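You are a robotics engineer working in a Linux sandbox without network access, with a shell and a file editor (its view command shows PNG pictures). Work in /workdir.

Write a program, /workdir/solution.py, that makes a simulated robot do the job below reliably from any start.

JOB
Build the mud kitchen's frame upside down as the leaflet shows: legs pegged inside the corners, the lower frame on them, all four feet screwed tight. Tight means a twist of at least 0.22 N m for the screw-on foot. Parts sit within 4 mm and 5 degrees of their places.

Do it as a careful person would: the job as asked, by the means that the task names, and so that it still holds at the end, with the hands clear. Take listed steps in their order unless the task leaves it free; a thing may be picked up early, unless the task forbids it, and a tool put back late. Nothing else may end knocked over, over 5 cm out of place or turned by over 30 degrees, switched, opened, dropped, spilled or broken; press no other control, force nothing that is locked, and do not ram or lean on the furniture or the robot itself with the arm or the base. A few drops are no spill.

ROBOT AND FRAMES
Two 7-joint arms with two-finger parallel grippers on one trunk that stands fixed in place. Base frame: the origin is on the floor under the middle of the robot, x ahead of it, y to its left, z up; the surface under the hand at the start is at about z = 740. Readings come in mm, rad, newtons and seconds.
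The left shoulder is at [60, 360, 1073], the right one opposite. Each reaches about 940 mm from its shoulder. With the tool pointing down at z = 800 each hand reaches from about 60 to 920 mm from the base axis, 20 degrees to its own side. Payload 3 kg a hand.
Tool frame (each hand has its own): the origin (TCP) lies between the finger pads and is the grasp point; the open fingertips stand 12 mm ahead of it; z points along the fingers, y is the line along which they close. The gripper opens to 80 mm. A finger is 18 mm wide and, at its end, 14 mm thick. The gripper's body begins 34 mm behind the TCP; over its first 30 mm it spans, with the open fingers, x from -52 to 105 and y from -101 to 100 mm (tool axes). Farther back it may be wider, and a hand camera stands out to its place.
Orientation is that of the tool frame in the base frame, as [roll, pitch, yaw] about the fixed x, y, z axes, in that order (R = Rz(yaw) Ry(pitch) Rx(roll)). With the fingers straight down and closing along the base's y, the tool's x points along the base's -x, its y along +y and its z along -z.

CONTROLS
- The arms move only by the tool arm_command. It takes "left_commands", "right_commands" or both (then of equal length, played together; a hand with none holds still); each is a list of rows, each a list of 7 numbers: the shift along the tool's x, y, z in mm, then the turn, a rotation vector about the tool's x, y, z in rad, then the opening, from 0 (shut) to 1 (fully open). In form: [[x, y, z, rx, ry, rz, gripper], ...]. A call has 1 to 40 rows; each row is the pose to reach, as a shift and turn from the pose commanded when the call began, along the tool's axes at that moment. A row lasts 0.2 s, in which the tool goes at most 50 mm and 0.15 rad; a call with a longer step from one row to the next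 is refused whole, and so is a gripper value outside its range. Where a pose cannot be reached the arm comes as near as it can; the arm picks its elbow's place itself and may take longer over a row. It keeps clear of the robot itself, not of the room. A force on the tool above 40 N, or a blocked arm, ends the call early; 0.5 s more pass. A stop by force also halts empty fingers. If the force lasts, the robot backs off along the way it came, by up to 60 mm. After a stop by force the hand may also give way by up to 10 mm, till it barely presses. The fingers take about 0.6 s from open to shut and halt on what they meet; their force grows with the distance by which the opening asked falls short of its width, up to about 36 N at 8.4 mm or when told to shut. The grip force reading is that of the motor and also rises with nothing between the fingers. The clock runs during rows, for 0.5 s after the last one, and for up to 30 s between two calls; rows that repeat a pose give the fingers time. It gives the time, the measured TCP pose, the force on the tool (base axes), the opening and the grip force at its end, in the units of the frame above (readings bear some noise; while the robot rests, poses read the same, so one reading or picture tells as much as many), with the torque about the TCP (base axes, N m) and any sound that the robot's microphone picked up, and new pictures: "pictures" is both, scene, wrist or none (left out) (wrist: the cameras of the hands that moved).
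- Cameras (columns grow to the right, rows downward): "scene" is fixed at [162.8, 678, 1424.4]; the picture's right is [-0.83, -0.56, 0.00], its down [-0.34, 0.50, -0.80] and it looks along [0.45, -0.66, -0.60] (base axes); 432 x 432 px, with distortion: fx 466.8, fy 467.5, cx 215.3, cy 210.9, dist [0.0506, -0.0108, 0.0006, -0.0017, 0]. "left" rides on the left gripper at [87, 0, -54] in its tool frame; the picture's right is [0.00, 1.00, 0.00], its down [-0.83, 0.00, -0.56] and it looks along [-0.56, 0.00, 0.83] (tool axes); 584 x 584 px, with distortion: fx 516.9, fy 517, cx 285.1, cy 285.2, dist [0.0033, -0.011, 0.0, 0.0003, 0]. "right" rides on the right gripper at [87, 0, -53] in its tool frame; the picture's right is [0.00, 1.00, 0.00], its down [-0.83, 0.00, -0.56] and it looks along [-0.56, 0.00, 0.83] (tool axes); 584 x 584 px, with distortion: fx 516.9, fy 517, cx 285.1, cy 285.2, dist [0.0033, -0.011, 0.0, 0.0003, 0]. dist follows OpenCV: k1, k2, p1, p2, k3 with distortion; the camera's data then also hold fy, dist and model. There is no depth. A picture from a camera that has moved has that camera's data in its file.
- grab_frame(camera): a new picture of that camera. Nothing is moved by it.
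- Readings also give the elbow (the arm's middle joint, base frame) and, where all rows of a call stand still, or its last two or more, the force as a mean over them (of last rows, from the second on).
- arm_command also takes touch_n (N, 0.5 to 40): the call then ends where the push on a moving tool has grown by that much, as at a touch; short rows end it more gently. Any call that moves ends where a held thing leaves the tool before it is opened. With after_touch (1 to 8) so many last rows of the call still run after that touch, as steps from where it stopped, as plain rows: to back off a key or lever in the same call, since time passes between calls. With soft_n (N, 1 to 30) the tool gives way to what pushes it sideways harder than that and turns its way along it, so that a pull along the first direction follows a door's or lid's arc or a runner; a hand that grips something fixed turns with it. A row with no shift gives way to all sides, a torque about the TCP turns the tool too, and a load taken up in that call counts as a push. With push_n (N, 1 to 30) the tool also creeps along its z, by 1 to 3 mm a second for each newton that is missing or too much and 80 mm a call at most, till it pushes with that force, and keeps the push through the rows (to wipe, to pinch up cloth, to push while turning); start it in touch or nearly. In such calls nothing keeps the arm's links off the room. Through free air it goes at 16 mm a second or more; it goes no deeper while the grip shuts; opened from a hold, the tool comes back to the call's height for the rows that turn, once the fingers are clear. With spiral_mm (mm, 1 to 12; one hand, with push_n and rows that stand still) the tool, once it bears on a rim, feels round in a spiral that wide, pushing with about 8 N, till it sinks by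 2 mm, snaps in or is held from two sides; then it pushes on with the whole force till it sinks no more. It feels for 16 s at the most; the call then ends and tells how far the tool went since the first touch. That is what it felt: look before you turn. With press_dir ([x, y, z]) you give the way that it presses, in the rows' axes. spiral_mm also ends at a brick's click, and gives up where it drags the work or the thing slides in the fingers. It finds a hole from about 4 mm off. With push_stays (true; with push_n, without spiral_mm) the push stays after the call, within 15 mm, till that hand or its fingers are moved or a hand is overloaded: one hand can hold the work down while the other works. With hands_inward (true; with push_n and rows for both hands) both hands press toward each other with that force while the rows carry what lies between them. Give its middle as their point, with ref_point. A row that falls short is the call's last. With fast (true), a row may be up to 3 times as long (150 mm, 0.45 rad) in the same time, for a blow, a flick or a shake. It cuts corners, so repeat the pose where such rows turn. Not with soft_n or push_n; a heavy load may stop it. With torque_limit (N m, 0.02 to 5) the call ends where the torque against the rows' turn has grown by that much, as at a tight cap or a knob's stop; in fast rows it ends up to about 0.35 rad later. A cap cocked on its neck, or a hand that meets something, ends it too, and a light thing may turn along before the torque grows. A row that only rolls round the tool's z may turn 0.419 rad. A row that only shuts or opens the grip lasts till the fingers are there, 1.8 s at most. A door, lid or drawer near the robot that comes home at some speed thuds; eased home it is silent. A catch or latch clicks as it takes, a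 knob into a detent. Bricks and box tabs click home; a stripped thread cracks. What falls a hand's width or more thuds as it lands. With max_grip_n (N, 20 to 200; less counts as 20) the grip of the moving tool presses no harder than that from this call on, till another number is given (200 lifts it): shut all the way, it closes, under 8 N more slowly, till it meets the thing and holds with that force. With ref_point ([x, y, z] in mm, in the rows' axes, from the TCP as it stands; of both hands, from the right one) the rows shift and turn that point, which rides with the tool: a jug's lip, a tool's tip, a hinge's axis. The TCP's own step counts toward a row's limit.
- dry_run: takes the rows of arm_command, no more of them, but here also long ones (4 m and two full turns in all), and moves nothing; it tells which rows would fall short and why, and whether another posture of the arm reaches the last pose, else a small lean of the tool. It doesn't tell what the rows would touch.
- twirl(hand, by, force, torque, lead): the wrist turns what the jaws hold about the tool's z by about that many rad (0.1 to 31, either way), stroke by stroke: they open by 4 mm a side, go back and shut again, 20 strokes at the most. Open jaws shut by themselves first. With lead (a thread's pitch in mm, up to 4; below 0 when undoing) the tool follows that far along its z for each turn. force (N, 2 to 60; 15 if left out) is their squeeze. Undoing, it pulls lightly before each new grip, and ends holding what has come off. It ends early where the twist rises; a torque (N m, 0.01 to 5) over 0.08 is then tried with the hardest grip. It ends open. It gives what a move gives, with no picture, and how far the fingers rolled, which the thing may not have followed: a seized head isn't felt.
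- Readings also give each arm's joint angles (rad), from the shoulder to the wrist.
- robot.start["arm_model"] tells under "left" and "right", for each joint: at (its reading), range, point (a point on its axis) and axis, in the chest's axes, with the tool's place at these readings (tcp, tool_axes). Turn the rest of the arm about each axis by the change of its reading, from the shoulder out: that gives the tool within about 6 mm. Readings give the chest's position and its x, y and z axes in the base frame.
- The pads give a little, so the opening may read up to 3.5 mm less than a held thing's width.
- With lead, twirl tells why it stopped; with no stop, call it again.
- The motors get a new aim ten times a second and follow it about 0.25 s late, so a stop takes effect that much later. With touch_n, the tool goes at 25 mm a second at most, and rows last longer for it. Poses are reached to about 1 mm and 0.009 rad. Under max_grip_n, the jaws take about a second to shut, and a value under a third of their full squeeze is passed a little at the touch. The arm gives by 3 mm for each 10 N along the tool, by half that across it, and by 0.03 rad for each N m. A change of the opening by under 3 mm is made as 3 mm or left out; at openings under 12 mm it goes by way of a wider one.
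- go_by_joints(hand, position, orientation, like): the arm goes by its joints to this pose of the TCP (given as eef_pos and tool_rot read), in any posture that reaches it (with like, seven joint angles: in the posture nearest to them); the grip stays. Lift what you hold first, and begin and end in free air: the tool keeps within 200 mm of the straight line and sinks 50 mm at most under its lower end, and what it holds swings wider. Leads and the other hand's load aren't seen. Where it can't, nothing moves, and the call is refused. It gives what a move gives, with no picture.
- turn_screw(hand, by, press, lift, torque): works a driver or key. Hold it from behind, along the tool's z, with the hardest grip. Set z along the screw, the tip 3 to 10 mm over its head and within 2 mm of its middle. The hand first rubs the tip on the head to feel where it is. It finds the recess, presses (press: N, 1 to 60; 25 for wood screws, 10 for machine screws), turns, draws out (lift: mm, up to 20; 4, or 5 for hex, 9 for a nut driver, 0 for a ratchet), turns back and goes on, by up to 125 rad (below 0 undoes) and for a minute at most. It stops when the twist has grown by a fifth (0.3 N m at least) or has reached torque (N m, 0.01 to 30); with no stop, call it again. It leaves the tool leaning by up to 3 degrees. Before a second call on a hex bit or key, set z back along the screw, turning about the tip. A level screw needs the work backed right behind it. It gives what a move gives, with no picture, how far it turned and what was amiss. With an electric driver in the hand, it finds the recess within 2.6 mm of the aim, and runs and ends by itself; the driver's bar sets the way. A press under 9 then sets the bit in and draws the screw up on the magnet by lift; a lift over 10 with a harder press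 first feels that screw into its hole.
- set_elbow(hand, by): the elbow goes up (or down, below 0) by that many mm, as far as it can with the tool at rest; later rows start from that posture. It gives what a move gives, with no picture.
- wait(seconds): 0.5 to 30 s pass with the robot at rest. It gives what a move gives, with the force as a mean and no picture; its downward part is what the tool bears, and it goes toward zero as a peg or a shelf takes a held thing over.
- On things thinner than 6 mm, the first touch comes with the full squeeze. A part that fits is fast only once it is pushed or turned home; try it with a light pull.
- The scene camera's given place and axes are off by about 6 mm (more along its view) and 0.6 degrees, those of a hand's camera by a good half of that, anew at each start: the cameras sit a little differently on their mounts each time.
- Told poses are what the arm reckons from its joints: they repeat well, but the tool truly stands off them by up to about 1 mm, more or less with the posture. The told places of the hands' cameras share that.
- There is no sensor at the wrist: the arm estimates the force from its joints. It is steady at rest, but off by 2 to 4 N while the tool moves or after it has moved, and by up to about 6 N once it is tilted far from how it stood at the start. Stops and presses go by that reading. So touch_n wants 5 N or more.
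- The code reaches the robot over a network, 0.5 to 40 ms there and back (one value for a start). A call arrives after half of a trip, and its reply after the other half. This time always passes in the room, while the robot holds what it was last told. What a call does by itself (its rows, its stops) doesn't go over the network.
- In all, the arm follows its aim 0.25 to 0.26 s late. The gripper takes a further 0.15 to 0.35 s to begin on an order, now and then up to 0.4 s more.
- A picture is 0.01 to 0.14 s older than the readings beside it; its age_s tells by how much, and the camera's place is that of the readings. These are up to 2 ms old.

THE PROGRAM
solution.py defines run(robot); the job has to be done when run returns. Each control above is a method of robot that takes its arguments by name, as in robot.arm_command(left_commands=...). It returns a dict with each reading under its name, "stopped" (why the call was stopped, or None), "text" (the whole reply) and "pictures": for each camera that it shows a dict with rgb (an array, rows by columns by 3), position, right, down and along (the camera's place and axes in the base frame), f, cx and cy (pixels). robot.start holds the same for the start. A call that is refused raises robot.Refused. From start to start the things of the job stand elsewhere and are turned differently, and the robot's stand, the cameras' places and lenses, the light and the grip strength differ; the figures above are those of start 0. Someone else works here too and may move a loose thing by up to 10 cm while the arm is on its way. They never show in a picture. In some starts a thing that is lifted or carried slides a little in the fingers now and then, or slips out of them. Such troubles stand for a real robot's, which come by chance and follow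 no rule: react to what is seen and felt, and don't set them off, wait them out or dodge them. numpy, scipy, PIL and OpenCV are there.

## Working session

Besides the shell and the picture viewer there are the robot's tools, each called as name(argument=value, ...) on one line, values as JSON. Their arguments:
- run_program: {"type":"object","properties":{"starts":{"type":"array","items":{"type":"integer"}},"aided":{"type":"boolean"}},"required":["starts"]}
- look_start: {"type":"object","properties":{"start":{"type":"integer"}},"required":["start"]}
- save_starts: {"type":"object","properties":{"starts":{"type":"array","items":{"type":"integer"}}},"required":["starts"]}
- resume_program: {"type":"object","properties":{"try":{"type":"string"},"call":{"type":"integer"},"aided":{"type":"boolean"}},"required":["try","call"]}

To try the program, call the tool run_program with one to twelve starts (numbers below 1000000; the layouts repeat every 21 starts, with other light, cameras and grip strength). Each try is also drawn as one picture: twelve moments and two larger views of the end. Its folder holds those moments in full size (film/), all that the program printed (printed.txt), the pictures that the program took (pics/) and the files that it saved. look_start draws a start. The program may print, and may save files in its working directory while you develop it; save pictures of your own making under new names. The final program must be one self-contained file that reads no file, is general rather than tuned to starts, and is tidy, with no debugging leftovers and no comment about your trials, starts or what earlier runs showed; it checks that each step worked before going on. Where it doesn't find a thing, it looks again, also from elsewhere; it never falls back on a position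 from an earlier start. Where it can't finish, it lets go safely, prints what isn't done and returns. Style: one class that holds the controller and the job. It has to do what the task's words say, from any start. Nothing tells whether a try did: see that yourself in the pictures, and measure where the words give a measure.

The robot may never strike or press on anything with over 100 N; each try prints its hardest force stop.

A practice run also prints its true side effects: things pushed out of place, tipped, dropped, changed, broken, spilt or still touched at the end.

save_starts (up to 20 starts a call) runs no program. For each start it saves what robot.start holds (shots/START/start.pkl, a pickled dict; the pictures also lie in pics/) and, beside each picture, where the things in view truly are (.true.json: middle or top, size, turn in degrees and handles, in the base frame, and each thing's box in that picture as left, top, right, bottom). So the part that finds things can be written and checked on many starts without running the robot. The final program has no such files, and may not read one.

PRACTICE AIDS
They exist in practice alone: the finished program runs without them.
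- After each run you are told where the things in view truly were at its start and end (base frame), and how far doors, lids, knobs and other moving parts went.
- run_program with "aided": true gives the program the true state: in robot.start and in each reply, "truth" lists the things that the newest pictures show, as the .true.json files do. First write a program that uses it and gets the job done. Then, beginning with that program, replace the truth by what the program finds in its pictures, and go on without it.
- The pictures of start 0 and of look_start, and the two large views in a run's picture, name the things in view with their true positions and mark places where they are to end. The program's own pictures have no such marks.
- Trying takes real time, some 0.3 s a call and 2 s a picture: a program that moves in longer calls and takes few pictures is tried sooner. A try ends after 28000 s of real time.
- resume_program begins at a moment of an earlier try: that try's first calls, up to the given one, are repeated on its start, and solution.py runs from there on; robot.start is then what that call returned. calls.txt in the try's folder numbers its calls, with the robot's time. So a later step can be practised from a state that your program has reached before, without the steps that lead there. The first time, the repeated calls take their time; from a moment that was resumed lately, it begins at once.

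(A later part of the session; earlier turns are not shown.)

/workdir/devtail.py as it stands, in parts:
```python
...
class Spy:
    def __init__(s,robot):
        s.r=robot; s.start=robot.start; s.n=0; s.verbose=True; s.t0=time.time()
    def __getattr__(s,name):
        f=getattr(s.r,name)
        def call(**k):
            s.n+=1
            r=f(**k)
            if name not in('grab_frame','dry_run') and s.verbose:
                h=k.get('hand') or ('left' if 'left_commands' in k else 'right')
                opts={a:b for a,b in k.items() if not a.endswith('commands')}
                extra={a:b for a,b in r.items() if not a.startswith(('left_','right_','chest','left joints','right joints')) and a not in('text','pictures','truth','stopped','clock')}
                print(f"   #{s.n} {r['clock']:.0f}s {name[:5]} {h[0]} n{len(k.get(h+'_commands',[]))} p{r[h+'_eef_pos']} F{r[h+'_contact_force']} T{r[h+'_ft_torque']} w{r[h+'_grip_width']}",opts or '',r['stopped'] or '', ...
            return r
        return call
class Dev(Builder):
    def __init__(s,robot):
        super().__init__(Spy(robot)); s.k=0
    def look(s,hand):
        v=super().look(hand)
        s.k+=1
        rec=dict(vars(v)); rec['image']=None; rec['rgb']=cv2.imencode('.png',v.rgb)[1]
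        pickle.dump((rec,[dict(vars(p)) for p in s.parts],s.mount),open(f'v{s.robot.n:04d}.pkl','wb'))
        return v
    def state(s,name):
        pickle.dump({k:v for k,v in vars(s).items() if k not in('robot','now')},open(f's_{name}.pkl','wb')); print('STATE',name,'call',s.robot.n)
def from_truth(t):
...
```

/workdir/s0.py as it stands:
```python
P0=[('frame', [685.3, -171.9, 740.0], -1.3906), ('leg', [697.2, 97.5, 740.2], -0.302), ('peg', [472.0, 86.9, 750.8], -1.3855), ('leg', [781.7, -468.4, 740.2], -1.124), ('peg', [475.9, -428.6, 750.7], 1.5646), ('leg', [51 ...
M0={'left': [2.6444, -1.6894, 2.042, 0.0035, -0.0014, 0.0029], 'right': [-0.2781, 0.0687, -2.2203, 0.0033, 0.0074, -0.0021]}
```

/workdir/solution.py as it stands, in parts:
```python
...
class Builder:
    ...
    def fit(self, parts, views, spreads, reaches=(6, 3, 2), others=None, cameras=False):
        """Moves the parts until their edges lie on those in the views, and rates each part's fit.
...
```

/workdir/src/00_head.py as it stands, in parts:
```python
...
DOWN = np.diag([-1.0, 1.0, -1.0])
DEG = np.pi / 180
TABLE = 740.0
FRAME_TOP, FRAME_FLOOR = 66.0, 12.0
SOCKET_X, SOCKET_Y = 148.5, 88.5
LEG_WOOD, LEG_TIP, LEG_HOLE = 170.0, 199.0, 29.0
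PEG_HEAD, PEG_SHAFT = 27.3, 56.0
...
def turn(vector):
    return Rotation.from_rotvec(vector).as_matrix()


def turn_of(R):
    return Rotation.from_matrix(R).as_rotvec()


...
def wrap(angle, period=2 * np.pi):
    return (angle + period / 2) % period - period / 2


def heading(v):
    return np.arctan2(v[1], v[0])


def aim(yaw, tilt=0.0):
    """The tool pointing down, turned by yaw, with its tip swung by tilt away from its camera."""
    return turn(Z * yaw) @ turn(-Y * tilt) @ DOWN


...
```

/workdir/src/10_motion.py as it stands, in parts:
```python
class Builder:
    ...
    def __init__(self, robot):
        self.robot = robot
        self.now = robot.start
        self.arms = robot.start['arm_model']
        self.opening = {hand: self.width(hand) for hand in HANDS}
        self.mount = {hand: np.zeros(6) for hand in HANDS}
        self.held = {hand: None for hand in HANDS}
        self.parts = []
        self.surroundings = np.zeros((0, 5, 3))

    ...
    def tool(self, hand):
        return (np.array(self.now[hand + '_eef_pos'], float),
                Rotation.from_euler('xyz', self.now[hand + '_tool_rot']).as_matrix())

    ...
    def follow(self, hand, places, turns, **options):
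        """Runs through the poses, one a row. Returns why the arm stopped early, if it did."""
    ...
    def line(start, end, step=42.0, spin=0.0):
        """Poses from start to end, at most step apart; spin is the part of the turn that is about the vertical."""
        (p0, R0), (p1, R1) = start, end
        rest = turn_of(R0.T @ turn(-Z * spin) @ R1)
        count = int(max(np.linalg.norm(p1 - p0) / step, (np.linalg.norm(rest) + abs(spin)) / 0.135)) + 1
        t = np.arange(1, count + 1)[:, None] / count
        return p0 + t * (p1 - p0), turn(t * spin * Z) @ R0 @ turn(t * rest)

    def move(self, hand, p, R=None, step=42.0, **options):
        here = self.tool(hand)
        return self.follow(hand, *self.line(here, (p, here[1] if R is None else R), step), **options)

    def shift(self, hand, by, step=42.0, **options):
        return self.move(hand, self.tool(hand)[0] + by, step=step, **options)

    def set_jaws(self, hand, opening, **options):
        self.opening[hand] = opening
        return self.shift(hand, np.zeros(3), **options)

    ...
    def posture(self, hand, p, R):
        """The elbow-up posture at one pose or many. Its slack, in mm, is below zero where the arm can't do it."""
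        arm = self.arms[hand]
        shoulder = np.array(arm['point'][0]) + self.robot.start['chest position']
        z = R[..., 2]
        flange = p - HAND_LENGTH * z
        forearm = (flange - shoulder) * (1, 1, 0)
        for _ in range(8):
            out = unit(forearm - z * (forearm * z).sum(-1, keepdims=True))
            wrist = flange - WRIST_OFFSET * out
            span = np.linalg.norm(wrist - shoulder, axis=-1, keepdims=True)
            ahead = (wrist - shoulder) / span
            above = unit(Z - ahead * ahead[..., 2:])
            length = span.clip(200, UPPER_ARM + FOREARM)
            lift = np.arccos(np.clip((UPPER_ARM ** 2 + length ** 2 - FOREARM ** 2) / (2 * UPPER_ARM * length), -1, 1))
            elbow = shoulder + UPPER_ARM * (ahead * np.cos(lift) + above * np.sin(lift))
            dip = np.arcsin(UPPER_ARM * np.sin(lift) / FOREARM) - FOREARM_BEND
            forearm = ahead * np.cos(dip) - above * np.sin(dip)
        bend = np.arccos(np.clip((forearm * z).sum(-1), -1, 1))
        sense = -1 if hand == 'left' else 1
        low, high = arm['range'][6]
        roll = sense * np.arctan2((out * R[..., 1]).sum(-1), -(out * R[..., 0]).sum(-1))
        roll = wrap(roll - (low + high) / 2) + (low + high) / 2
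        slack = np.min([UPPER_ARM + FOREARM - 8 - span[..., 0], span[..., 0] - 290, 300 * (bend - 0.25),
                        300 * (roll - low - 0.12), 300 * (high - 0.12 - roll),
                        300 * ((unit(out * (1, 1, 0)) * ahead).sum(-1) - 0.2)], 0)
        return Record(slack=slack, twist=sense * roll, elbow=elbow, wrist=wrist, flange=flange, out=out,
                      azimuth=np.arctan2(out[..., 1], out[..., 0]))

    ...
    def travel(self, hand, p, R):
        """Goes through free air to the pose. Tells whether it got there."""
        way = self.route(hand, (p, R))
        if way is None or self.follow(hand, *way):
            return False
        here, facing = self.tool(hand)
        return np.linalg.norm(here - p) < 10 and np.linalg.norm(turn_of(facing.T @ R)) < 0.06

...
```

```bash
cd /workdir; sed -i 's/FRAME_TOP, FRAME_FLOOR = 66.0, 12.0/FRAME_TOP, FRAME_FLOOR = 66.0, 10.0/; s/170.0, 199.0, 29.0/170.0, 199.0, 30.0/' src/00_head.py
python3 - <<'E'
s=open('/workdir/devtail.py').read()
s=s.replace("""opts or '',r['stopped'] or '',extra or '')""","""opts or '',(r['stopped'] or '')[:70],{a[:45]:b for a,b in extra.items() if not a.startswith('stopped')} or '')""")
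s=s.replace("""    def __init__(s,robot):
        super().__init__(Spy(robot)); s.k=0
""","""    def __init__(s,robot,state=None):
        s.k=0
        if state:
            vars(s).update(pickle.load(open(state,'rb'))); s.robot=Spy(robot); s.now=robot.start; s.robot.n=s.calls
        else: super().__init__(Spy(robot))
""").replace("        pickle.dump({k:v for k,v in vars(s)","        s.calls=s.robot.n; pickle.dump({k:v for k,v in vars(s)")
s=s.replace("""            return r
        return call""","""            return r
        return call""")
open('/workdir/devtail.py','w').write(s)
E
cat > exlib.py <<'E'
FLAT=[5,5,.1,.001,.001,.1]
def setup(robot):
    b=Dev(robot)
    b.parts=[Record(kind=k,p=np.array(p),R=turn(Z*y)) for k,p,y in P0]
    b.mount={h:np.array(m) for h,m in M0.items()}
    return b
def hold(b,h,part):
    p,R=b.tool(h); part.in_hand=((part.p-p)@R,R.T@part.R); b.held[h]=part
def tool_for(part,p,R):
    T=R@part.in_hand[1].T; return p-T@part.in_hand[0],T
def carry(b,h,poses,step,**k):
    part=b.held[h]; stops=[b.tool(h)]+[tool_for(part,*q) for q in poses]
    pcs=[b.line(a,c,step) for a,c in zip(stops,stops[1:])]
    return b.follow(h,*(np.concatenate(x) for x in zip(*pcs)),**k)
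def leg_in(b,h,leg,sx,sy,gyaw,err=(0,0),diag=(1,1)):
    fr=b.parts[0]
    b.opening[h]=52
    R=aim(heading(leg.R[:,0])+gyaw)
    print(b.travel(h,leg.p+260*Z,R))
    v=b.look(h); p0=leg.p.copy(); b.fit([leg],[v],[FLAT]); print('leg',leg.p-p0,leg.quality,leg.support)
    R=aim(heading(leg.R[:,0])+gyaw)
    b.move(h,leg.p+215*Z,R); b.move(h,leg.p+168*Z,R,step=20)
    b.set_jaws(h,0)
    hold(b,h,leg)
    b.shift(h,40*Z,step=20)
    v=b.look(h); old=leg.in_hand
    b.fit([leg],[v],[[2,2,2,.02,.02,.02]],reaches=(8,4,2)); hold(b,h,leg); print('in hand',old[0],leg.in_hand[0],turn_of(leg.in_hand[1]@old[1].T)/DEG,leg.quality)
    def sc(k):
        s=b.posture(h,*tool_for(leg,fr.p+fr.R@[SOCKET_X*sx,SOCKET_Y*sy,FRAME_TOP],fr.R@turn(Z*np.pi*k))); return min(s.slack,40)-abs(s.twist)
    k=max((0,1),key=sc); d=np.array([*diag,0.])
    def at(lean,inset,z):
        T=fr.R@turn(np.cross(Z,d)*lean*DEG)
        corner=fr.p+fr.R@([SOCKET_X*sx+err[0],SOCKET_Y*sy+err[1],FRAME_TOP+z]+d*(15.5-inset))
        return corner-T@d*15,T@turn(Z*np.pi*k)
    def rel(): 
        q=((leg.p+leg.R@turn(Z*np.pi*k)@d*15)-fr.p)@fr.R-[SOCKET_X*sx,SOCKET_Y*sy,FRAME_TOP]-d*15.5; print('  corner',q,fr.R.T@leg.R[:,2]/DEG); return q
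    print(b.travel(h,*tool_for(leg,*at(7,3,22))))
    v=b.look(h); p0=fr.p.copy(); b.fit([fr],[v],[[2,2,.5,.002,.002,.02]],reaches=(4,2,2)); print('frame',fr.p-p0,fr.quality,fr.support)
    carry(b,h,[at(7,3,3)],20); rel()
    carry(b,h,[at(7,3,-7)],1.5,touch_n=5); z=rel()[2]
    carry(b,h,[at(7,-1.2,z),at(6,-1.2,z-2),at(3.5,-1,z-5),at(0,0,z-11)],4); rel()
    carry(b,h,[at(0,.5,-59)],5,touch_n=8); z=rel()[2]
    b.held[h]=None; b.set_jaws(h,50); b.shift(h,70*Z)
    v=b.look(h); b.fit([leg,fr],[v],[[2,2,2,.02,.02,.02],[2,2,.5,.002,.002,.02]])
    loc=(leg.p-fr.p)@fr.R-[SOCKET_X*sx,SOCKET_Y*sy,FRAME_FLOOR]; print(' seen',loc,wrap(heading(leg.R[:,0])-heading(fr.R[:,0]),np.pi)/DEG,fr.R.T@leg.R[:,2]/DEG)
def peg_in(b,h,peg,sx,sy,tilt=15,err=(0,0)):
    fr=b.parts[0]; b.opening[h]=44
    def grasp(): return peg.p-16*peg.R[:,0]+4.5*Z,aim(heading(peg.R[:,0]),tilt*DEG)
    p,R=grasp(); print(b.travel(h,p+90*Z,R))
    v=b.look(h); p0=peg.p.copy(); b.fit([peg],[v],[FLAT]); print('peg',peg.p-p0,peg.quality,peg.support)
    p,R=grasp(); b.move(h,p+30*Z,R); b.move(h,p,R,step=15); b.set_jaws(h,0); hold(b,h,peg); b.shift(h,30*Z,step=20)
    v=b.look(h); old=peg.in_hand
    b.fit([peg],[v],[[2,2,2,.03,.03,.03]],reaches=(8,4,2)); hold(b,h,peg); print('in hand',old[0],peg.in_hand[0],turn_of(peg.in_hand[1]@old[1].T)/DEG,peg.quality,peg.doubt*[1,1,1,57,57,57])
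    def at(gap): return fr.p+fr.R@[(180+gap)*sx,SOCKET_Y*sy+err[0],40+err[1]],fr.R@turn(Z*(np.pi if sx>0 else 0))
    def rel(): q=(peg.p-fr.p)@fr.R-[180*sx,SOCKET_Y*sy,40]; print('  peg at',q); return q
    print(b.travel(h,*tool_for(peg,*at(75))))
    v=b.look(h); p0=fr.p.copy(); b.fit([fr],[v],[[2,2,.5,.002,.002,.02]],reaches=(4,2,2)); print('frame',fr.p-p0,fr.quality,fr.support)
    carry(b,h,[at(60)],20); rel(); b.look(h)
    for g in (48,36,24,12):
        st=carry(b,h,[at(g)],3,touch_n=8); rel()
        if st: break
    b.held[h]=None; b.set_jaws(h,40); b.shift(h,fr.R[:,0]*sx*40); b.look(h); b.set_jaws(h,0)
    b.move(h,fr.p+fr.R@[(180+27+12+18)*sx,SOCKET_Y*sy,49])
    b.move(h,fr.p+fr.R@[(180+27+12-4)*sx,SOCKET_Y*sy,49],step=2,touch_n=6); print('pusher',(b.tool(h)[0]-fr.p)@fr.R)
    b.opening[h]=60; b.shift(h,fr.R[:,0]*sx*25); b.shift(h,70*Z)
    v=b.look(h); p0=fr.p.copy(); peg.p,peg.R=at(1); b.fit([fr,peg],[v],[[2,2,.5,.002,.002,.02],[5,5,2,.03,.03,.03]],reaches=(10,6,4,2,2)); print('frame',fr.p-p0,fr.quality,peg.quality); rel()
E
cat > ex5.py <<'E'
def run(robot):
    b=setup(robot)
    leg_in(b,'left',b.parts[1],-1,1,0,(0,0),(1,-1))
    leg_in(b,'left',b.parts[7],-1,-1,np.pi/2,(1,-1),(1,1))
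    b.travel('left',np.array([450,400,1100.]),DOWN)
    leg_in(b,'right',b.parts[3],1,1,np.pi/2,(0,0),(-1,-1))
    leg_in(b,'right',b.parts[5],1,-1,np.pi,(-1,1),(1,1))
    b.state('legs')
    peg_in(b,'right',b.parts[4],1,-1)
    peg_in(b,'right',b.parts[6],1,1,err=(1,0))
    b.travel('right',np.array([450,-400,1100.]),DOWN)
    peg_in(b,'left',b.parts[2],-1,-1,err=(0,-1))
    peg_in(b,'left',b.parts[8],-1,1,err=(0,1))
    b.travel('left',np.array([450,400,1100.]),DOWN)
    b.state('pegs')
E
sed -i "s/self.arms = robot.start\['arm_model'\]/self.arms = robot.start['arm_model']\n        self.chest = np.array(robot.start['chest position'], float)/; s/ + self.robot.start\['chest position'\]/ + self.chest/" src/10_motion.py
cat src/*.py devtail.py s0.py exlib.py ex5.py > solution.py
```

```text
(no output)
```

run_program(starts=[0], aided=true)

```text
start 0: the program ran to its end; ended at 201 s after 161 calls; force stops 2, the hardest at 60 N; side effects: none; picture: runs/007_start0/film.png
truly, at the start (base frame, mm): upturned top frame middle [685.0, -171.0, 773.0], turned -80.0 degrees; pine leg middle [697.0, 98.0, 839.0], turned -18.0 degrees; red locking peg middle [474.0, 74.0, 751.0], turned -4.0 degrees; pine leg middle [781.0, -468.0, 839.0], turned -64.0 degrees; red locking peg middle [475.0, -414.0, 751.0], turned -15.0 degrees; pine leg middle [510.0, -527.0, 839.0], turned -164.0 degrees; red locking peg middle [499.0, -314.0, 751.0], turned -13.0 degrees; pine leg middle [545.0, 367.0, 839.0], turned -10.0 degrees; red locking peg middle [536.0, 115.0, 751.0], turned -11.0 degrees; long lower rail middle [639.0, 277.0, 749.0], turned 0.0 degrees; short lower rail middle [536.0, 217.0, 749.0], turned -176.0 degrees; long lower rail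 middle [594.0, -588.0, 749.0], turned 0.0 degrees; short lower rail middle [582.0, -675.0, 749.0], turned 2.0 degrees; screw-on foot middle [784.0, 143.0, 750.0], turned -59.0 degrees; screw-on foot middle [655.0, -490.0, 750.0], turned 143.0 degrees; screw-on foot middle [486.0, -231.0, 750.0], turned -150.0 degrees
truly, at the end (base frame, mm): upturned top frame middle [751.0, -211.0, 773.0], turned -63.0 degrees; pine leg middle [762.0, -39.0, 849.0], turned -63.0 degrees; red locking peg middle [437.0, 20.0, 751.0], turned 4.0 degrees; pine leg middle [898.0, -303.0, 849.0], turned -63.0 degrees; red locking peg middle [749.0, -400.0, 780.0], turned 37.0 degrees; pine leg middle [741.0, -384.0, 849.0], turned 117.0 degrees; red locking peg middle [500.0, -312.0, 751.0], turned 4.0 degrees; pine leg middle [605.0, -120.0, 849.0], turned -63.0 degrees; red locking peg middle [742.0, 19.0, 767.0], turned 101.0 degrees; long lower rail middle [639.0, 277.0, 749.0], turned 0.0 degrees; short lower rail middle [536.0, 217.0, 749.0], turned -176.0 degrees; long lower rail middle [594.0, -588.0, 749.0], turned 0.0 degrees; short lower rail middle [582.0, -675.0, 749.0], turned 2.0 degrees; screw-on foot middle [784.0, 143.0, 750.0], turned -59.0 degrees; screw-on foot middle [655.0, -490.0, 750.0], turned 143.0 degrees; screw-on foot middle [486.0, -231.0, 750.0], turned -150.0 degrees
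, -0.04] w21.0   {'stops so far': '2, the hardest at 60 N'}
in hand [-14.82  -0.08   8.54] [-14.64   0.75   7.98] [ 0.13 -0.45  0.22] 0.9142857142857143 [0.46 0.46 0.63 1.11 0.69 1.04]
   #144 181s arm_c l n5 p[727.9, 111.7, 783.1] F[-1.2, -1.9, 1.5] T[0.43, 0.15, -0.2] w21.0   {'stops so far': '2, the hardest at 60 N'}
True
frame [0. 0. 0.] 0.0 0
   #146 181s arm_c l n1 p[730.9, 99.0, 783.0] F[-0.9, 4.8, 1.8] T[0.07, 0.38, -0.03] w21.0   {'stops so far': '2, the hardest at 60 N'}
  peg at [-62.23   0.8    0.82]
   #148 183s arm_c l n5 p[733.7, 86.0, 783.8] F[-1.0, 5.0, 1.2] T[0.27, 0.21, 0.04] w21.0 {'touch_n': 8}  {'stops so far': '2, the hardest at 60 N'}
  peg at [-48.94   1.34   1.63]
   #149 184s arm_c l n5 p[734.2, 73.0, 783.8] F[-1.1, 5.4, 2.0] T[0.09, 0.42, 0.14] w21.0 {'touch_n': 8}  {'stops so far': '2, the hardest at 60 N'}
  peg at [-36.03  -0.32   1.64]
   #150 186s arm_c l n5 p[736.3, 60.7, 782.8] F[-1.3, 6.4, 2.9] T[0.0, 0.26, 0.06] w21.0 {'touch_n': 8}  {'stops so far': '2, the hardest at 60 N'}
  peg at [-23.54  -0.32   0.68]
   #151 187s arm_c l n4 p[738.7, 48.7, 783.4] F[-1.5, 5.7, 2.5] T[0.06, 0.36, -0.02] w21.0 {'touch_n': 8}  {'stops so far': '2, the hardest at 60 N'}
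  peg at [-11.32   0.1    1.26]
   #152 189s arm_c l n1 p[738.7, 48.7, 783.5] F[-1.1, 0.1, 0.7] T[0.09, 0.26, -0.05] w40.0   {'stops so far': '2, the hardest at 60 N'}
   #153 190s arm_c l n1 p[731.0, 85.0, 782.9] F[-1.4, -1.3, 0.5] T[0.27, 0.36, -0.08] w40.0   {'stops so far': '2, the hardest at 60 N'}
   #155 192s arm_c l n1 p[731.6, 86.2, 783.0] F[0.7, -0.8, -0.2] T[0.29, 0.36, -0.07] w0.0   {'stops so far': '2, the hardest at 60 N'}
   #156 193s arm_c l n1 p[734.4, 78.2, 787.1] F[0.4, -0.5, -1.0] T[0.23, 0.16, -0.03] w0.0   {'stops so far': '2, the hardest at 60 N'}
   #157 196s arm_c l n12 p[737.8, 55.5, 786.3] F[-1.3, -0.4, 0.6] T[0.15, 0.12, -0.1] w0.0 {'touch_n': 6}  {'stops so far': '2, the hardest at 60 N'}
pusher [-214.35   88.07   48.2 ]
   #158 197s arm_c l n1 p[734.1, 80.6, 787.3] F[-0.8, -0.2, 1.3] T[0.17, 0.21, -0.07] w60.2   {'stops so far': '2, the hardest at 60 N'}
   #159 198s arm_c l n2 p[734.8, 80.2, 857.0] F[-0.8, -1.5, -0.3] T[0.26, 0.2, -0.06] w60.2   {'stops so far': '2, the hardest at 60 N'}
frame [-0.64  0.62 -0.11] 0.12264150943396226 0.22727272727272727
  peg at [-2.63  2.93  1.27]
   #161 201s arm_c l n13 p[449.7, 399.8, 1100.1] F[-0.2, -0.3, -1.4] T[0.17, 0.26, -0.09] w60.2   {'stops so far': '2, the hardest at 60 N'}
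STATE pegs call 161
```

```bash
cd /workdir; grep -v "w[0-9.]*   $" runs/007_start0/printed.txt | cut -c1-170
```

```text
True
leg [-0.58 -1.06 -0.01] 0.8457446808510638 159
in hand [ -0.9    0.31 167.41] [ -0.73   1.36 167.77] [ 0.01  0.32 -0.2 ] 0.9572649572649573
True
frame [-0.89  0.32 -0.17] 0.7786885245901639 95
  corner [-3.95  2.49  3.27] [ 7.25 -6.99 56.4 ]
   #11 13s arm_c l n7 p[729.4, -29.4, 971.6] F[0.6, 0.7, -0.1] T[-0.1, 0.41, 0.16] w29.7 {'touch_n': 5} stopped in row 7 (left hand): the force on the tool changed by as 
  corner [-2.98  3.28 -3.04] [ 6.93 -7.09 56.43]
  corner [  0.99  -0.32 -14.23] [-0.15  0.13 57.3 ]
   #13 18s arm_c l n9 p[744.3, -8.4, 917.9] F[0.8, -2.7, 4.8] T[0.22, 0.24, -0.07] w29.7 {'touch_n': 8}  
  corner [ -0.55   0.35 -55.48] [ 0.02  0.13 57.3 ]
 seen [ 0.59 -0.41 -0.78] 0.10612635675272279 [ 0.31  0.05 57.29]
True
leg [-0.87 -0.12 -0.01] 0.8068181818181818 142
in hand [  1.14  -0.16 167.61] [  0.93  -0.87 168.31] [ 0.45  0.21 -0.46] 0.9150943396226415
True
frame [-0.37  0.98  0.51] 1.0 118
  corner [-0.94 -3.7   2.57] [ 6.7   6.85 56.49]
   #27 36s arm_c l n7 p[590.5, -58.0, 971.9] F[-1.5, 0.9, 1.1] T[-0.11, 0.13, 0.12] w29.7 {'touch_n': 5} stopped in row 7 (left hand): the force on the tool changed by as
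  corner [-1.87 -4.12 -2.17] [ 7.1   7.07 56.41]
  corner [  0.85  -0.82 -12.96] [-0.23  0.17 57.3 ]
   #29 42s arm_c l n10 p[569.0, -43.2, 917.9] F[-0.7, 1.0, 1.5] T[-0.14, 0.23, 0.0] w29.7 {'touch_n': 8} stopped in row 10 (left hand): the force on the tool changed by a
  corner [  0.82  -1.35 -55.05] [-0.01 -0.06 57.3 ]
 seen [ 0.09  2.32 -0.85] 0.1114416746351163 [ 0.09 -0.32 57.29]
True
leg [-1.4 -1.5 -0. ] 0.7329545454545454 129
in hand [  1.37  -0.51 167.8 ] [  0.35   0.69 167.75] [-0.42  0.03 -0.08] 0.9464285714285714
True
frame [ 0.73 -0.77  0.03] 0.2112676056338028 15
  corner [4.65 2.45 2.19] [-7.17 -6.5  56.47]
   #44 59s arm_c r n7 p[776.1, -286.6, 971.4] F[0.2, 0.3, -0.4] T[0.09, 0.09, 0.09] w29.7 {'touch_n': 5} stopped in row 6 (right hand): the force on the tool changed by a
  corner [ 3.86  2.01 -0.47] [-7.28 -6.72 56.43]
  corner [ -0.96  -0.01 -12.58] [ 0.33 -0.15 57.29]
   #46 65s arm_c r n10 p[797.8, -301.7, 917.9] F[0.8, -0.2, 0.4] T[0.04, 0.16, -0.03] w29.7 {'touch_n': 8} stopped in row 10 (right hand): the force on the tool changed b
  corner [  0.3    2.12 -52.96] [ 0.27 -0.44 57.29]
 seen [0.34 0.67 2.05] -0.07709371723336411 [-0.15 -0.83 57.29]
True
leg [-0.69  0.21 -0.02] 0.7872340425531915 148
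in hand [ -0.67   0.54 168.22] [ -0.89   0.62 169.22] [-0.14  0.15 -0.08] 0.9444444444444444
True
frame [-1.51 -0.34  0.01] 0.6301369863013698 46
  corner [-2.94 -1.95  2.61] [ 6.74  7.1  56.45]
   #60 82s arm_c r n7 p[646.9, -348.6, 971.8] F[0.6, -0.6, 1.1] T[0.08, -0.08, 0.07] w29.7 {'touch_n': 5} stopped in row 6 (right hand): the force on the tool changed by 
  corner [-2.59 -2.54 -2.1 ] [ 6.75  7.03 56.46]
  corner [0.62 3.86 1.31] [ 0.   -0.47 57.29]
   #62 86s arm_c r n13 p[628.7, -335.8, 970.5] F[0.3, 0.8, 1.6] T[0.04, 0.02, 0.03] w29.7 {'touch_n': 8} stopped in row 3 (right hand): the force on the tool passed its l
  corner [ 0.35  3.53 -2.28] [ 0.4  -0.17 57.29]
   #63 87s arm_c r n1 p[628.8, -335.7, 970.5] F[0.4, 0.6, 2.9] T[-0.01, 0.05, 0.01] w49.8   {'stops so far': '1, the hardest at 52 N'}
   #64 88s arm_c r n2 p[628.0, -335.5, 1039.5] F[0.9, 0.4, 0.0] T[0.0, 0.01, 0.07] w49.8   {'stops so far': '1, the hardest at 52 N'}
 seen [ 1.57  4.82 53.44] 0.3745437012065619 [ 0.33 -0.06 57.29]
STATE legs call 65
   #66 93s arm_c r n24 p[482.6, -440.0, 1040.1] F[-0.5, 0.3, 2.2] T[-0.05, -0.04, 0.02] w43.7   {'stops so far': '1, the hardest at 52 N'}
   #67 95s arm_c r n6 p[474.1, -445.4, 845.4] F[-1.0, 0.3, 0.9] T[-0.17, -0.13, -0.02] w43.7   {'stops so far': '1, the hardest at 52 N'}
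True
peg [0.52 2.07 0.01] 0.7901234567901234 128
   #69 96s arm_c r n2 p[476.5, -441.5, 784.3] F[0.2, 0.8, -0.6] T[0.03, 0.18, 0.01] w43.7   {'stops so far': '1, the hardest at 52 N'}
   #70 97s arm_c r n2 p[476.2, -443.1, 755.5] F[-1.4, 0.3, 0.6] T[0.04, 0.0, 0.03] w43.7   {'stops so far': '1, the hardest at 52 N'}
   #71 98s arm_c r n1 p[476.1, -443.1, 755.3] F[-1.8, -0.2, 0.4] T[0.09, -0.04, 0.03] w21.0   {'stops so far': '1, the hardest at 52 N'}
   #72 99s arm_c r n2 p[476.5, -443.0, 786.0] F[0.3, 0.9, -0.1] T[-0.02, 0.09, -0.07] w21.0   {'stops so far': '1, the hardest at 52 N'}
in hand [-14.81  -0.23   8.73] [-14.27  -1.42   8.83] [-0.24  0.26 -0.44] 0.6964285714285714 [0.19 0.29 0.17 0.3  0.72 0.43]
   #74 102s arm_c r n8 p[644.0, -454.6, 782.6] F[-0.4, 1.0, 1.8] T[0.08, -0.03, 0.15] w21.0   {'stops so far': '1, the hardest at 52 N'}
True
frame [0. 0. 0.] 0.0 0
   #76 102s arm_c r n1 p[640.4, -439.6, 781.2] F[-1.0, 0.2, 0.2] T[0.0, -0.1, 0.07] w21.0   {'stops so far': '1, the hardest at 52 N'}
  peg at [59.77 -0.48 -1.38]
   #78 104s arm_c r n4 p[639.4, -427.6, 783.4] F[-0.9, 0.4, 0.5] T[-0.04, -0.13, -0.08] w21.0 {'touch_n': 8}  {'stops so far': '1, the hardest at 52 N'}
  peg at [47.78  0.84  0.89]
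   #79 105s arm_c r n4 p[636.4, -415.3, 782.9] F[0.4, 0.3, 0.7] T[0.14, -0.04, -0.09] w21.0 {'touch_n': 8}  {'stops so far': '1, the hardest at 52 N'}
  peg at [35.13  0.05  0.43]
   #80 106s arm_c r n4 p[633.9, -405.1, 782.7] F[0.1, 0.3, 1.0] T[0.09, -0.08, -0.09] w21.0 {'touch_n': 8}  {'stops so far': '1, the hardest at 52 N'}
  peg at [24.64 -0.67  0.23]
   #81 108s arm_c r n5 p[632.4, -393.4, 782.6] F[0.2, -0.5, 3.2] T[0.06, 0.04, 0.06] w21.0 {'touch_n': 8}  {'stops so far': '1, the hardest at 52 N'}
  peg at [12.85 -0.07  0.13]
   #82 109s arm_c r n1 p[632.8, -392.4, 782.0] F[-0.7, 0.1, 0.1] T[0.09, -0.08, -0.02] w40.0   {'stops so far': '1, the hardest at 52 N'}
   #83 110s arm_c r n1 p[639.9, -431.3, 782.3] F[0.0, 0.0, 0.7] T[0.03, 0.09, 0.0] w40.0   {'stops so far': '1, the hardest at 52 N'}
   #85 112s arm_c r n1 p[639.1, -431.8, 781.3] F[-0.2, 1.5, 0.5] T[-0.12, 0.06, -0.02] w0.0   {'stops so far': '1, the hardest at 52 N'}
   #86 113s arm_c r n1 p[639.9, -420.5, 786.3] F[-1.1, 0.6, -0.4] T[0.04, -0.06, 0.09] w0.0   {'stops so far': '1, the hardest at 52 N'}
   #87 116s arm_c r n11 p[635.1, -402.6, 788.3] F[0.4, -5.1, -0.5] T[-0.11, -0.01, -0.1] w0.0 {'touch_n': 6}  {'stops so far': '1, the hardest at 52 N'}
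pusher [218.49 -89.07  50.53]
   #88 117s arm_c r n1 p[638.5, -424.6, 787.4] F[0.2, -0.1, 0.8] T[-0.02, 0.12, 0.06] w59.6   {'stops so far': '1, the hardest at 52 N'}
   #89 118s arm_c r n2 p[639.2, -423.9, 857.8] F[-0.1, 0.7, -0.1] T[0.04, 0.05, -0.07] w59.6   {'stops so far': '1, the hardest at 52 N'}
frame [0.33 1.2  0.4 ] 0.8910891089108911 0.5113636363636364
  peg at [ 5.58 -1.09  1.47]
False
peg [ 0.17 -0.04 -0.  ] 0.9487179487179487 111
   #92 120s arm_c r n5 p[500.6, -344.6, 785.3] F[0.6, -0.1, 1.3] T[0.05, 0.14, 0.09] w43.7   {'stops so far': '1, the hardest at 52 N'}
   #93 121s arm_c r n3 p[503.2, -346.0, 768.2] F[-6.3, 1.8, 30.1] T[-0.59, -2.66, -0.04] w43.7   {'stops so far': '1, the hardest at 52 N'}
   #94 123s arm_c r n1 p[507.2, -346.2, 776.2] F[1.8, 1.7, 20.3] T[-0.09, 0.04, 0.11] w0.0  stopped in row 1 (right hand): the force on the tool passed its limit  {'stops
   #95 124s arm_c r n2 p[504.9, -345.5, 799.1] F[-1.9, 0.5, 0.0] T[-0.07, -0.18, -0.02] w0.0   {'stops so far': '2, the hardest at 60 N'}
in hand [-11.4    7.52  28.76] [-10.86   6.94  29.18] [-0.02 -0.15 -0.17] 0.1111111111111111 [0.72 1.59 1.26 1.67 1.67 1.61]
False
frame [1.79 0.29 0.12] 1.0 24
   #98 128s arm_c r n17 p[821.0, -409.6, 804.0] F[-1.0, 0.9, 1.3] T[-0.1, -0.23, -0.01] w0.0   {'stops so far': '2, the hardest at 60 N'}
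  peg at [59.97  1.57  0.44]
   #100 130s arm_c r n5 p[817.7, -398.2, 803.6] F[-0.9, 0.1, 0.2] T[-0.01, -0.09, -0.03] w0.0 {'touch_n': 8}  {'stops so far': '2, the hardest at 60 N'}
  peg at [48.37  0.25 -0.12]
   #101 132s arm_c r n5 p[817.2, -386.1, 803.3] F[-0.1, -0.1, 1.2] T[0.09, 0.04, 0.0] w0.0 {'touch_n': 8}  {'stops so far': '2, the hardest at 60 N'}
  peg at [36.34  1.68 -0.43]
   #102 133s arm_c r n5 p[814.4, -374.6, 804.0] F[0.6, 0.6, 0.4] T[-0.04, 0.08, 0.05] w0.0 {'touch_n': 8}  {'stops so far': '2, the hardest at 60 N'}
  peg at [24.35  0.67  0.39]
   #103 135s arm_c r n5 p[812.8, -361.2, 803.6] F[-0.6, 0.1, 0.8] T[0.13, 0.14, 0.02] w0.0 {'touch_n': 8}  {'stops so far': '2, the hardest at 60 N'}
  peg at [10.88  1.18 -0.02]
   #104 136s arm_c r n1 p[812.8, -362.1, 803.2] F[0.3, 1.0, 1.7] T[-0.06, 0.14, -0.05] w40.0   {'stops so far': '2, the hardest at 60 N'}
   #105 137s arm_c r n1 p[819.0, -401.3, 803.7] F[0.8, 0.6, 2.3] T[-0.11, 0.3, 0.11] w40.0   {'stops so far': '2, the hardest at 60 N'}
   #107 138s arm_c r n1 p[818.7, -401.0, 803.6] F[-0.7, 0.3, 0.6] T[-0.02, 0.17, 0.08] w0.0   {'stops so far': '2, the hardest at 60 N'}
   #108 138s arm_c r n1 p[811.1, -390.4, 786.9] F[0.1, -1.1, -0.6] T[0.12, -0.01, 0.06] w0.0   {'stops so far': '2, the hardest at 60 N'}
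   #109 141s arm_c r n12 p[807.3, -368.7, 786.6] F[-0.1, -1.0, 1.2] T[0.14, -0.18, 0.05] w0.0 {'touch_n': 6}  {'stops so far': '2, the hardest at 60 N'}
pusher [215.14  88.49  48.95]
   #110 143s arm_c r n1 p[811.4, -393.6, 786.2] F[-1.0, -0.2, 0.8] T[-0.02, 0.01, 0.12] w60.2   {'stops so far': '2, the hardest at 60 N'}
   #111 144s arm_c r n2 p[810.8, -393.1, 855.8] F[-0.3, 0.4, -0.6] T[0.07, -0.01, 0.01] w60.2   {'stops so far': '2, the hardest at 60 N'}
frame [-0.05  0.03  0.01] 0.08536585365853659 0.03409090909090909
  peg at [ 1.89  4.8  -0.11]
   #113 149s arm_c r n22 p[450.5, -401.3, 1100.6] F[1.7, -0.1, 0.9] T[0.01, 0.09, 0.03] w60.2   {'stops so far': '2, the hardest at 60 N'}
   #114 152s arm_c l n13 p[469.1, 102.2, 844.7] F[-0.7, -0.4, 0.8] T[0.3, 0.35, 0.03] w43.7   {'stops so far': '2, the hardest at 60 N'}
True
peg [ 0.14 -0.47  0.01] 0.8024691358024691 130
   #116 153s arm_c l n2 p[469.5, 102.8, 786.2] F[-1.6, -0.6, 0.2] T[0.38, 0.04, 0.02] w43.7   {'stops so far': '2, the hardest at 60 N'}
   #117 154s arm_c l n3 p[469.2, 101.4, 755.3] F[0.3, -1.2, 0.9] T[0.29, 0.32, 0.03] w43.7   {'stops so far': '2, the hardest at 60 N'}
   #118 155s arm_c l n1 p[469.2, 101.4, 755.3] F[0.0, -1.6, 0.4] T[0.29, 0.3, 0.08] w0.0   {'stops so far': '2, the hardest at 60 N'}
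   #119 156s arm_c l n2 p[469.3, 101.5, 785.6] F[0.3, -1.7, -0.5] T[0.4, 0.41, 0.05] w0.0   {'stops so far': '2, the hardest at 60 N'}
in hand [-13.57   0.1    8.28] [-13.76  -0.65   7.65] [-0.07  0.18 -0.32] 0.17391304347826086 [0.69 1.45 0.99 1.63 1.44 1.56]
False
frame [0. 0. 0.] 0.0 0
   #122 158s arm_c l n5 p[558.0, 67.7, 781.2] F[-1.5, -1.6, 0.5] T[0.31, 0.21, 0.07] w0.0   {'stops so far': '2, the hardest at 60 N'}
  peg at [-60.09  -0.25  -1.2 ]
   #124 160s arm_c l n5 p[560.1, 55.9, 782.0] F[0.5, -1.8, 0.2] T[0.5, 0.35, -0.09] w0.0 {'touch_n': 8}  {'stops so far': '2, the hardest at 60 N'}
  peg at [-48.08  -0.08  -0.28]
   #125 162s arm_c l n5 p[562.5, 44.4, 781.4] F[0.4, -2.0, -0.5] T[0.32, 0.4, -0.12] w0.0 {'touch_n': 8}  {'stops so far': '2, the hardest at 60 N'}
  peg at [-36.35   0.45  -0.89]
   #126 163s arm_c l n5 p[563.5, 31.7, 781.4] F[-0.9, -1.2, 0.8] T[0.34, 0.27, -0.04] w0.0 {'touch_n': 8}  {'stops so far': '2, the hardest at 60 N'}
  peg at [-23.66  -0.42  -0.95]
   #127 164s arm_c l n4 p[566.2, 20.7, 780.9] F[0.7, 0.1, 1.1] T[0.09, 0.39, -0.04] w0.0 {'touch_n': 8}  {'stops so far': '2, the hardest at 60 N'}
  peg at [-12.39   0.32  -1.48]
   #128 165s arm_c l n1 p[566.7, 20.4, 781.0] F[0.2, -1.5, 0.0] T[0.34, 0.35, -0.03] w40.0   {'stops so far': '2, the hardest at 60 N'}
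   #129 166s arm_c l n1 p[560.4, 59.7, 781.1] F[-0.3, -1.5, 0.1] T[0.32, 0.29, 0.01] w40.0   {'stops so far': '2, the hardest at 60 N'}
   #131 168s arm_c l n1 p[560.3, 59.1, 780.9] F[-0.9, -1.0, 1.3] T[0.31, 0.27, 0.16] w0.0   {'stops so far': '2, the hardest at 60 N'}
   #132 168s arm_c l n1 p[560.0, 50.1, 787.2] F[0.1, 0.0, -0.8] T[0.16, 0.36, -0.14] w0.0   {'stops so far': '2, the hardest at 60 N'}
   #133 171s arm_c l n12 p[564.2, 28.0, 788.1] F[-0.3, -0.3, -1.0] T[0.17, 0.15, -0.16] w0.0 {'touch_n': 6}  {'stops so far': '2, the hardest at 60 N'}
pusher [-215.19  -88.25   49.55]
   #134 172s arm_c l n1 p[560.3, 52.3, 787.6] F[0.8, -0.9, 0.5] T[0.22, 0.28, -0.24] w59.9   {'stops so far': '2, the hardest at 60 N'}
   #135 173s arm_c l n2 p[560.4, 52.8, 857.7] F[0.1, -1.1, 0.1] T[0.24, 0.31, -0.15] w59.9   {'stops so far': '2, the hardest at 60 N'}
frame [-0.14 -0.05  0.  ] 0.010752688172043012 0.13333333333333333
  peg at [ 1.57  2.26 -0.22]
   #137 174s arm_c l n3 p[534.0, 144.5, 845.9] F[-0.8, -0.9, -0.3] T[0.29, 0.07, 0.0] w43.7   {'stops so far': '2, the hardest at 60 N'}
True
peg [-0.23 -0.71  0.01] 0.8333333333333334 135
   #139 176s arm_c l n2 p[534.6, 144.0, 785.3] F[0.1, -1.5, 1.4] T[0.29, 0.36, -0.08] w43.7   {'stops so far': '2, the hardest at 60 N'}
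   #140 176s arm_c l n2 p[534.2, 144.7, 755.4] F[-0.8, -1.1, -0.6] T[0.2, 0.08, 0.05] w43.7   {'stops so far': '2, the hardest at 60 N'}
   #141 178s arm_c l n1 p[534.0, 144.6, 755.2] F[-1.4, -1.0, -0.7] T[0.44, 0.02, -0.01] w21.0   {'stops so far': '2, the hardest at 60 N'}
   #142 179s arm_c l n2 p[533.4, 144.5, 784.7] F[-0.4, -0.1, 0.1] T[0.2, 0.22, -0.04] w21.0   {'stops so far': '2, the hardest at 60 N'}
in hand [-14.82  -0.08   8.54] [-14.64   0.75   7.98] [ 0.13 -0.45  0.22] 0.9142857142857143 [0.46 0.46 0.63 1.11 0.69 1.04]
   #144 181s arm_c l n5 p[727.9, 111.7, 783.1] F[-1.2, -1.9, 1.5] T[0.43, 0.15, -0.2] w21.0   {'stops so far': '2, the hardest at 60 N'}
True
frame [0. 0. 0.] 0.0 0
   #146 181s arm_c l n1 p[730.9, 99.0, 783.0] F[-0.9, 4.8, 1.8] T[0.07, 0.38, -0.03] w21.0   {'stops so far': '2, the hardest at 60 N'}
  peg at [-62.23   0.8    0.82]
   #148 183s arm_c l n5 p[733.7, 86.0, 783.8] F[-1.0, 5.0, 1.2] T[0.27, 0.21, 0.04] w21.0 {'touch_n': 8}  {'stops so far': '2, the hardest at 60 N'}
  peg at [-48.94   1.34   1.63]
   #149 184s arm_c l n5 p[734.2, 73.0, 783.8] F[-1.1, 5.4, 2.0] T[0.09, 0.42, 0.14] w21.0 {'touch_n': 8}  {'stops so far': '2, the hardest at 60 N'}
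  peg at [-36.03  -0.32   1.64]
   #150 186s arm_c l n5 p[736.3, 60.7, 782.8] F[-1.3, 6.4, 2.9] T[0.0, 0.26, 0.06] w21.0 {'touch_n': 8}  {'stops so far': '2, the hardest at 60 N'}
  peg at [-23.54  -0.32   0.68]
   #151 187s arm_c l n4 p[738.7, 48.7, 783.4] F[-1.5, 5.7, 2.5] T[0.06, 0.36, -0.02] w21.0 {'touch_n': 8}  {'stops so far': '2, the hardest at 60 N'}
  peg at [-11.32   0.1    1.26]
   #152 189s arm_c l n1 p[738.7, 48.7, 783.5] F[-1.1, 0.1, 0.7] T[0.09, 0.26, -0.05] w40.0   {'stops so far': '2, the hardest at 60 N'}
   #153 190s arm_c l n1 p[731.0, 85.0, 782.9] F[-1.4, -1.3, 0.5] T[0.27, 0.36, -0.08] w40.0   {'stops so far': '2, the hardest at 60 N'}
   #155 192s arm_c l n1 p[731.6, 86.2, 783.0] F[0.7, -0.8, -0.2] T[0.29, 0.36, -0.07] w0.0   {'stops so far': '2, the hardest at 60 N'}
   #156 193s arm_c l n1 p[734.4, 78.2, 787.1] F[0.4, -0.5, -1.0] T[0.23, 0.16, -0.03] w0.0   {'stops so far': '2, the hardest at 60 N'}
   #157 196s arm_c l n12 p[737.8, 55.5, 786.3] F[-1.3, -0.4, 0.6] T[0.15, 0.12, -0.1] w0.0 {'touch_n': 6}  {'stops so far': '2, the hardest at 60 N'}
pusher [-214.35   88.07   48.2 ]
   #158 197s arm_c l n1 p[734.1, 80.6, 787.3] F[-0.8, -0.2, 1.3] T[0.17, 0.21, -0.07] w60.2   {'stops so far': '2, the hardest at 60 N'}
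   #159 198s arm_c l n2 p[734.8, 80.2, 857.0] F[-0.8, -1.5, -0.3] T[0.26, 0.2, -0.06] w60.2   {'stops so far': '2, the hardest at 60 N'}
frame [-0.64  0.62 -0.11] 0.12264150943396226 0.22727272727272727
  peg at [-2.63  2.93  1.27]
   #161 201s arm_c l n13 p[449.7, 399.8, 1100.1] F[-0.2, -0.3, -1.4] T[0.17, 0.26, -0.09] w60.2   {'stops so far': '2, the hardest at 60 N'}
STATE pegs call 161
```

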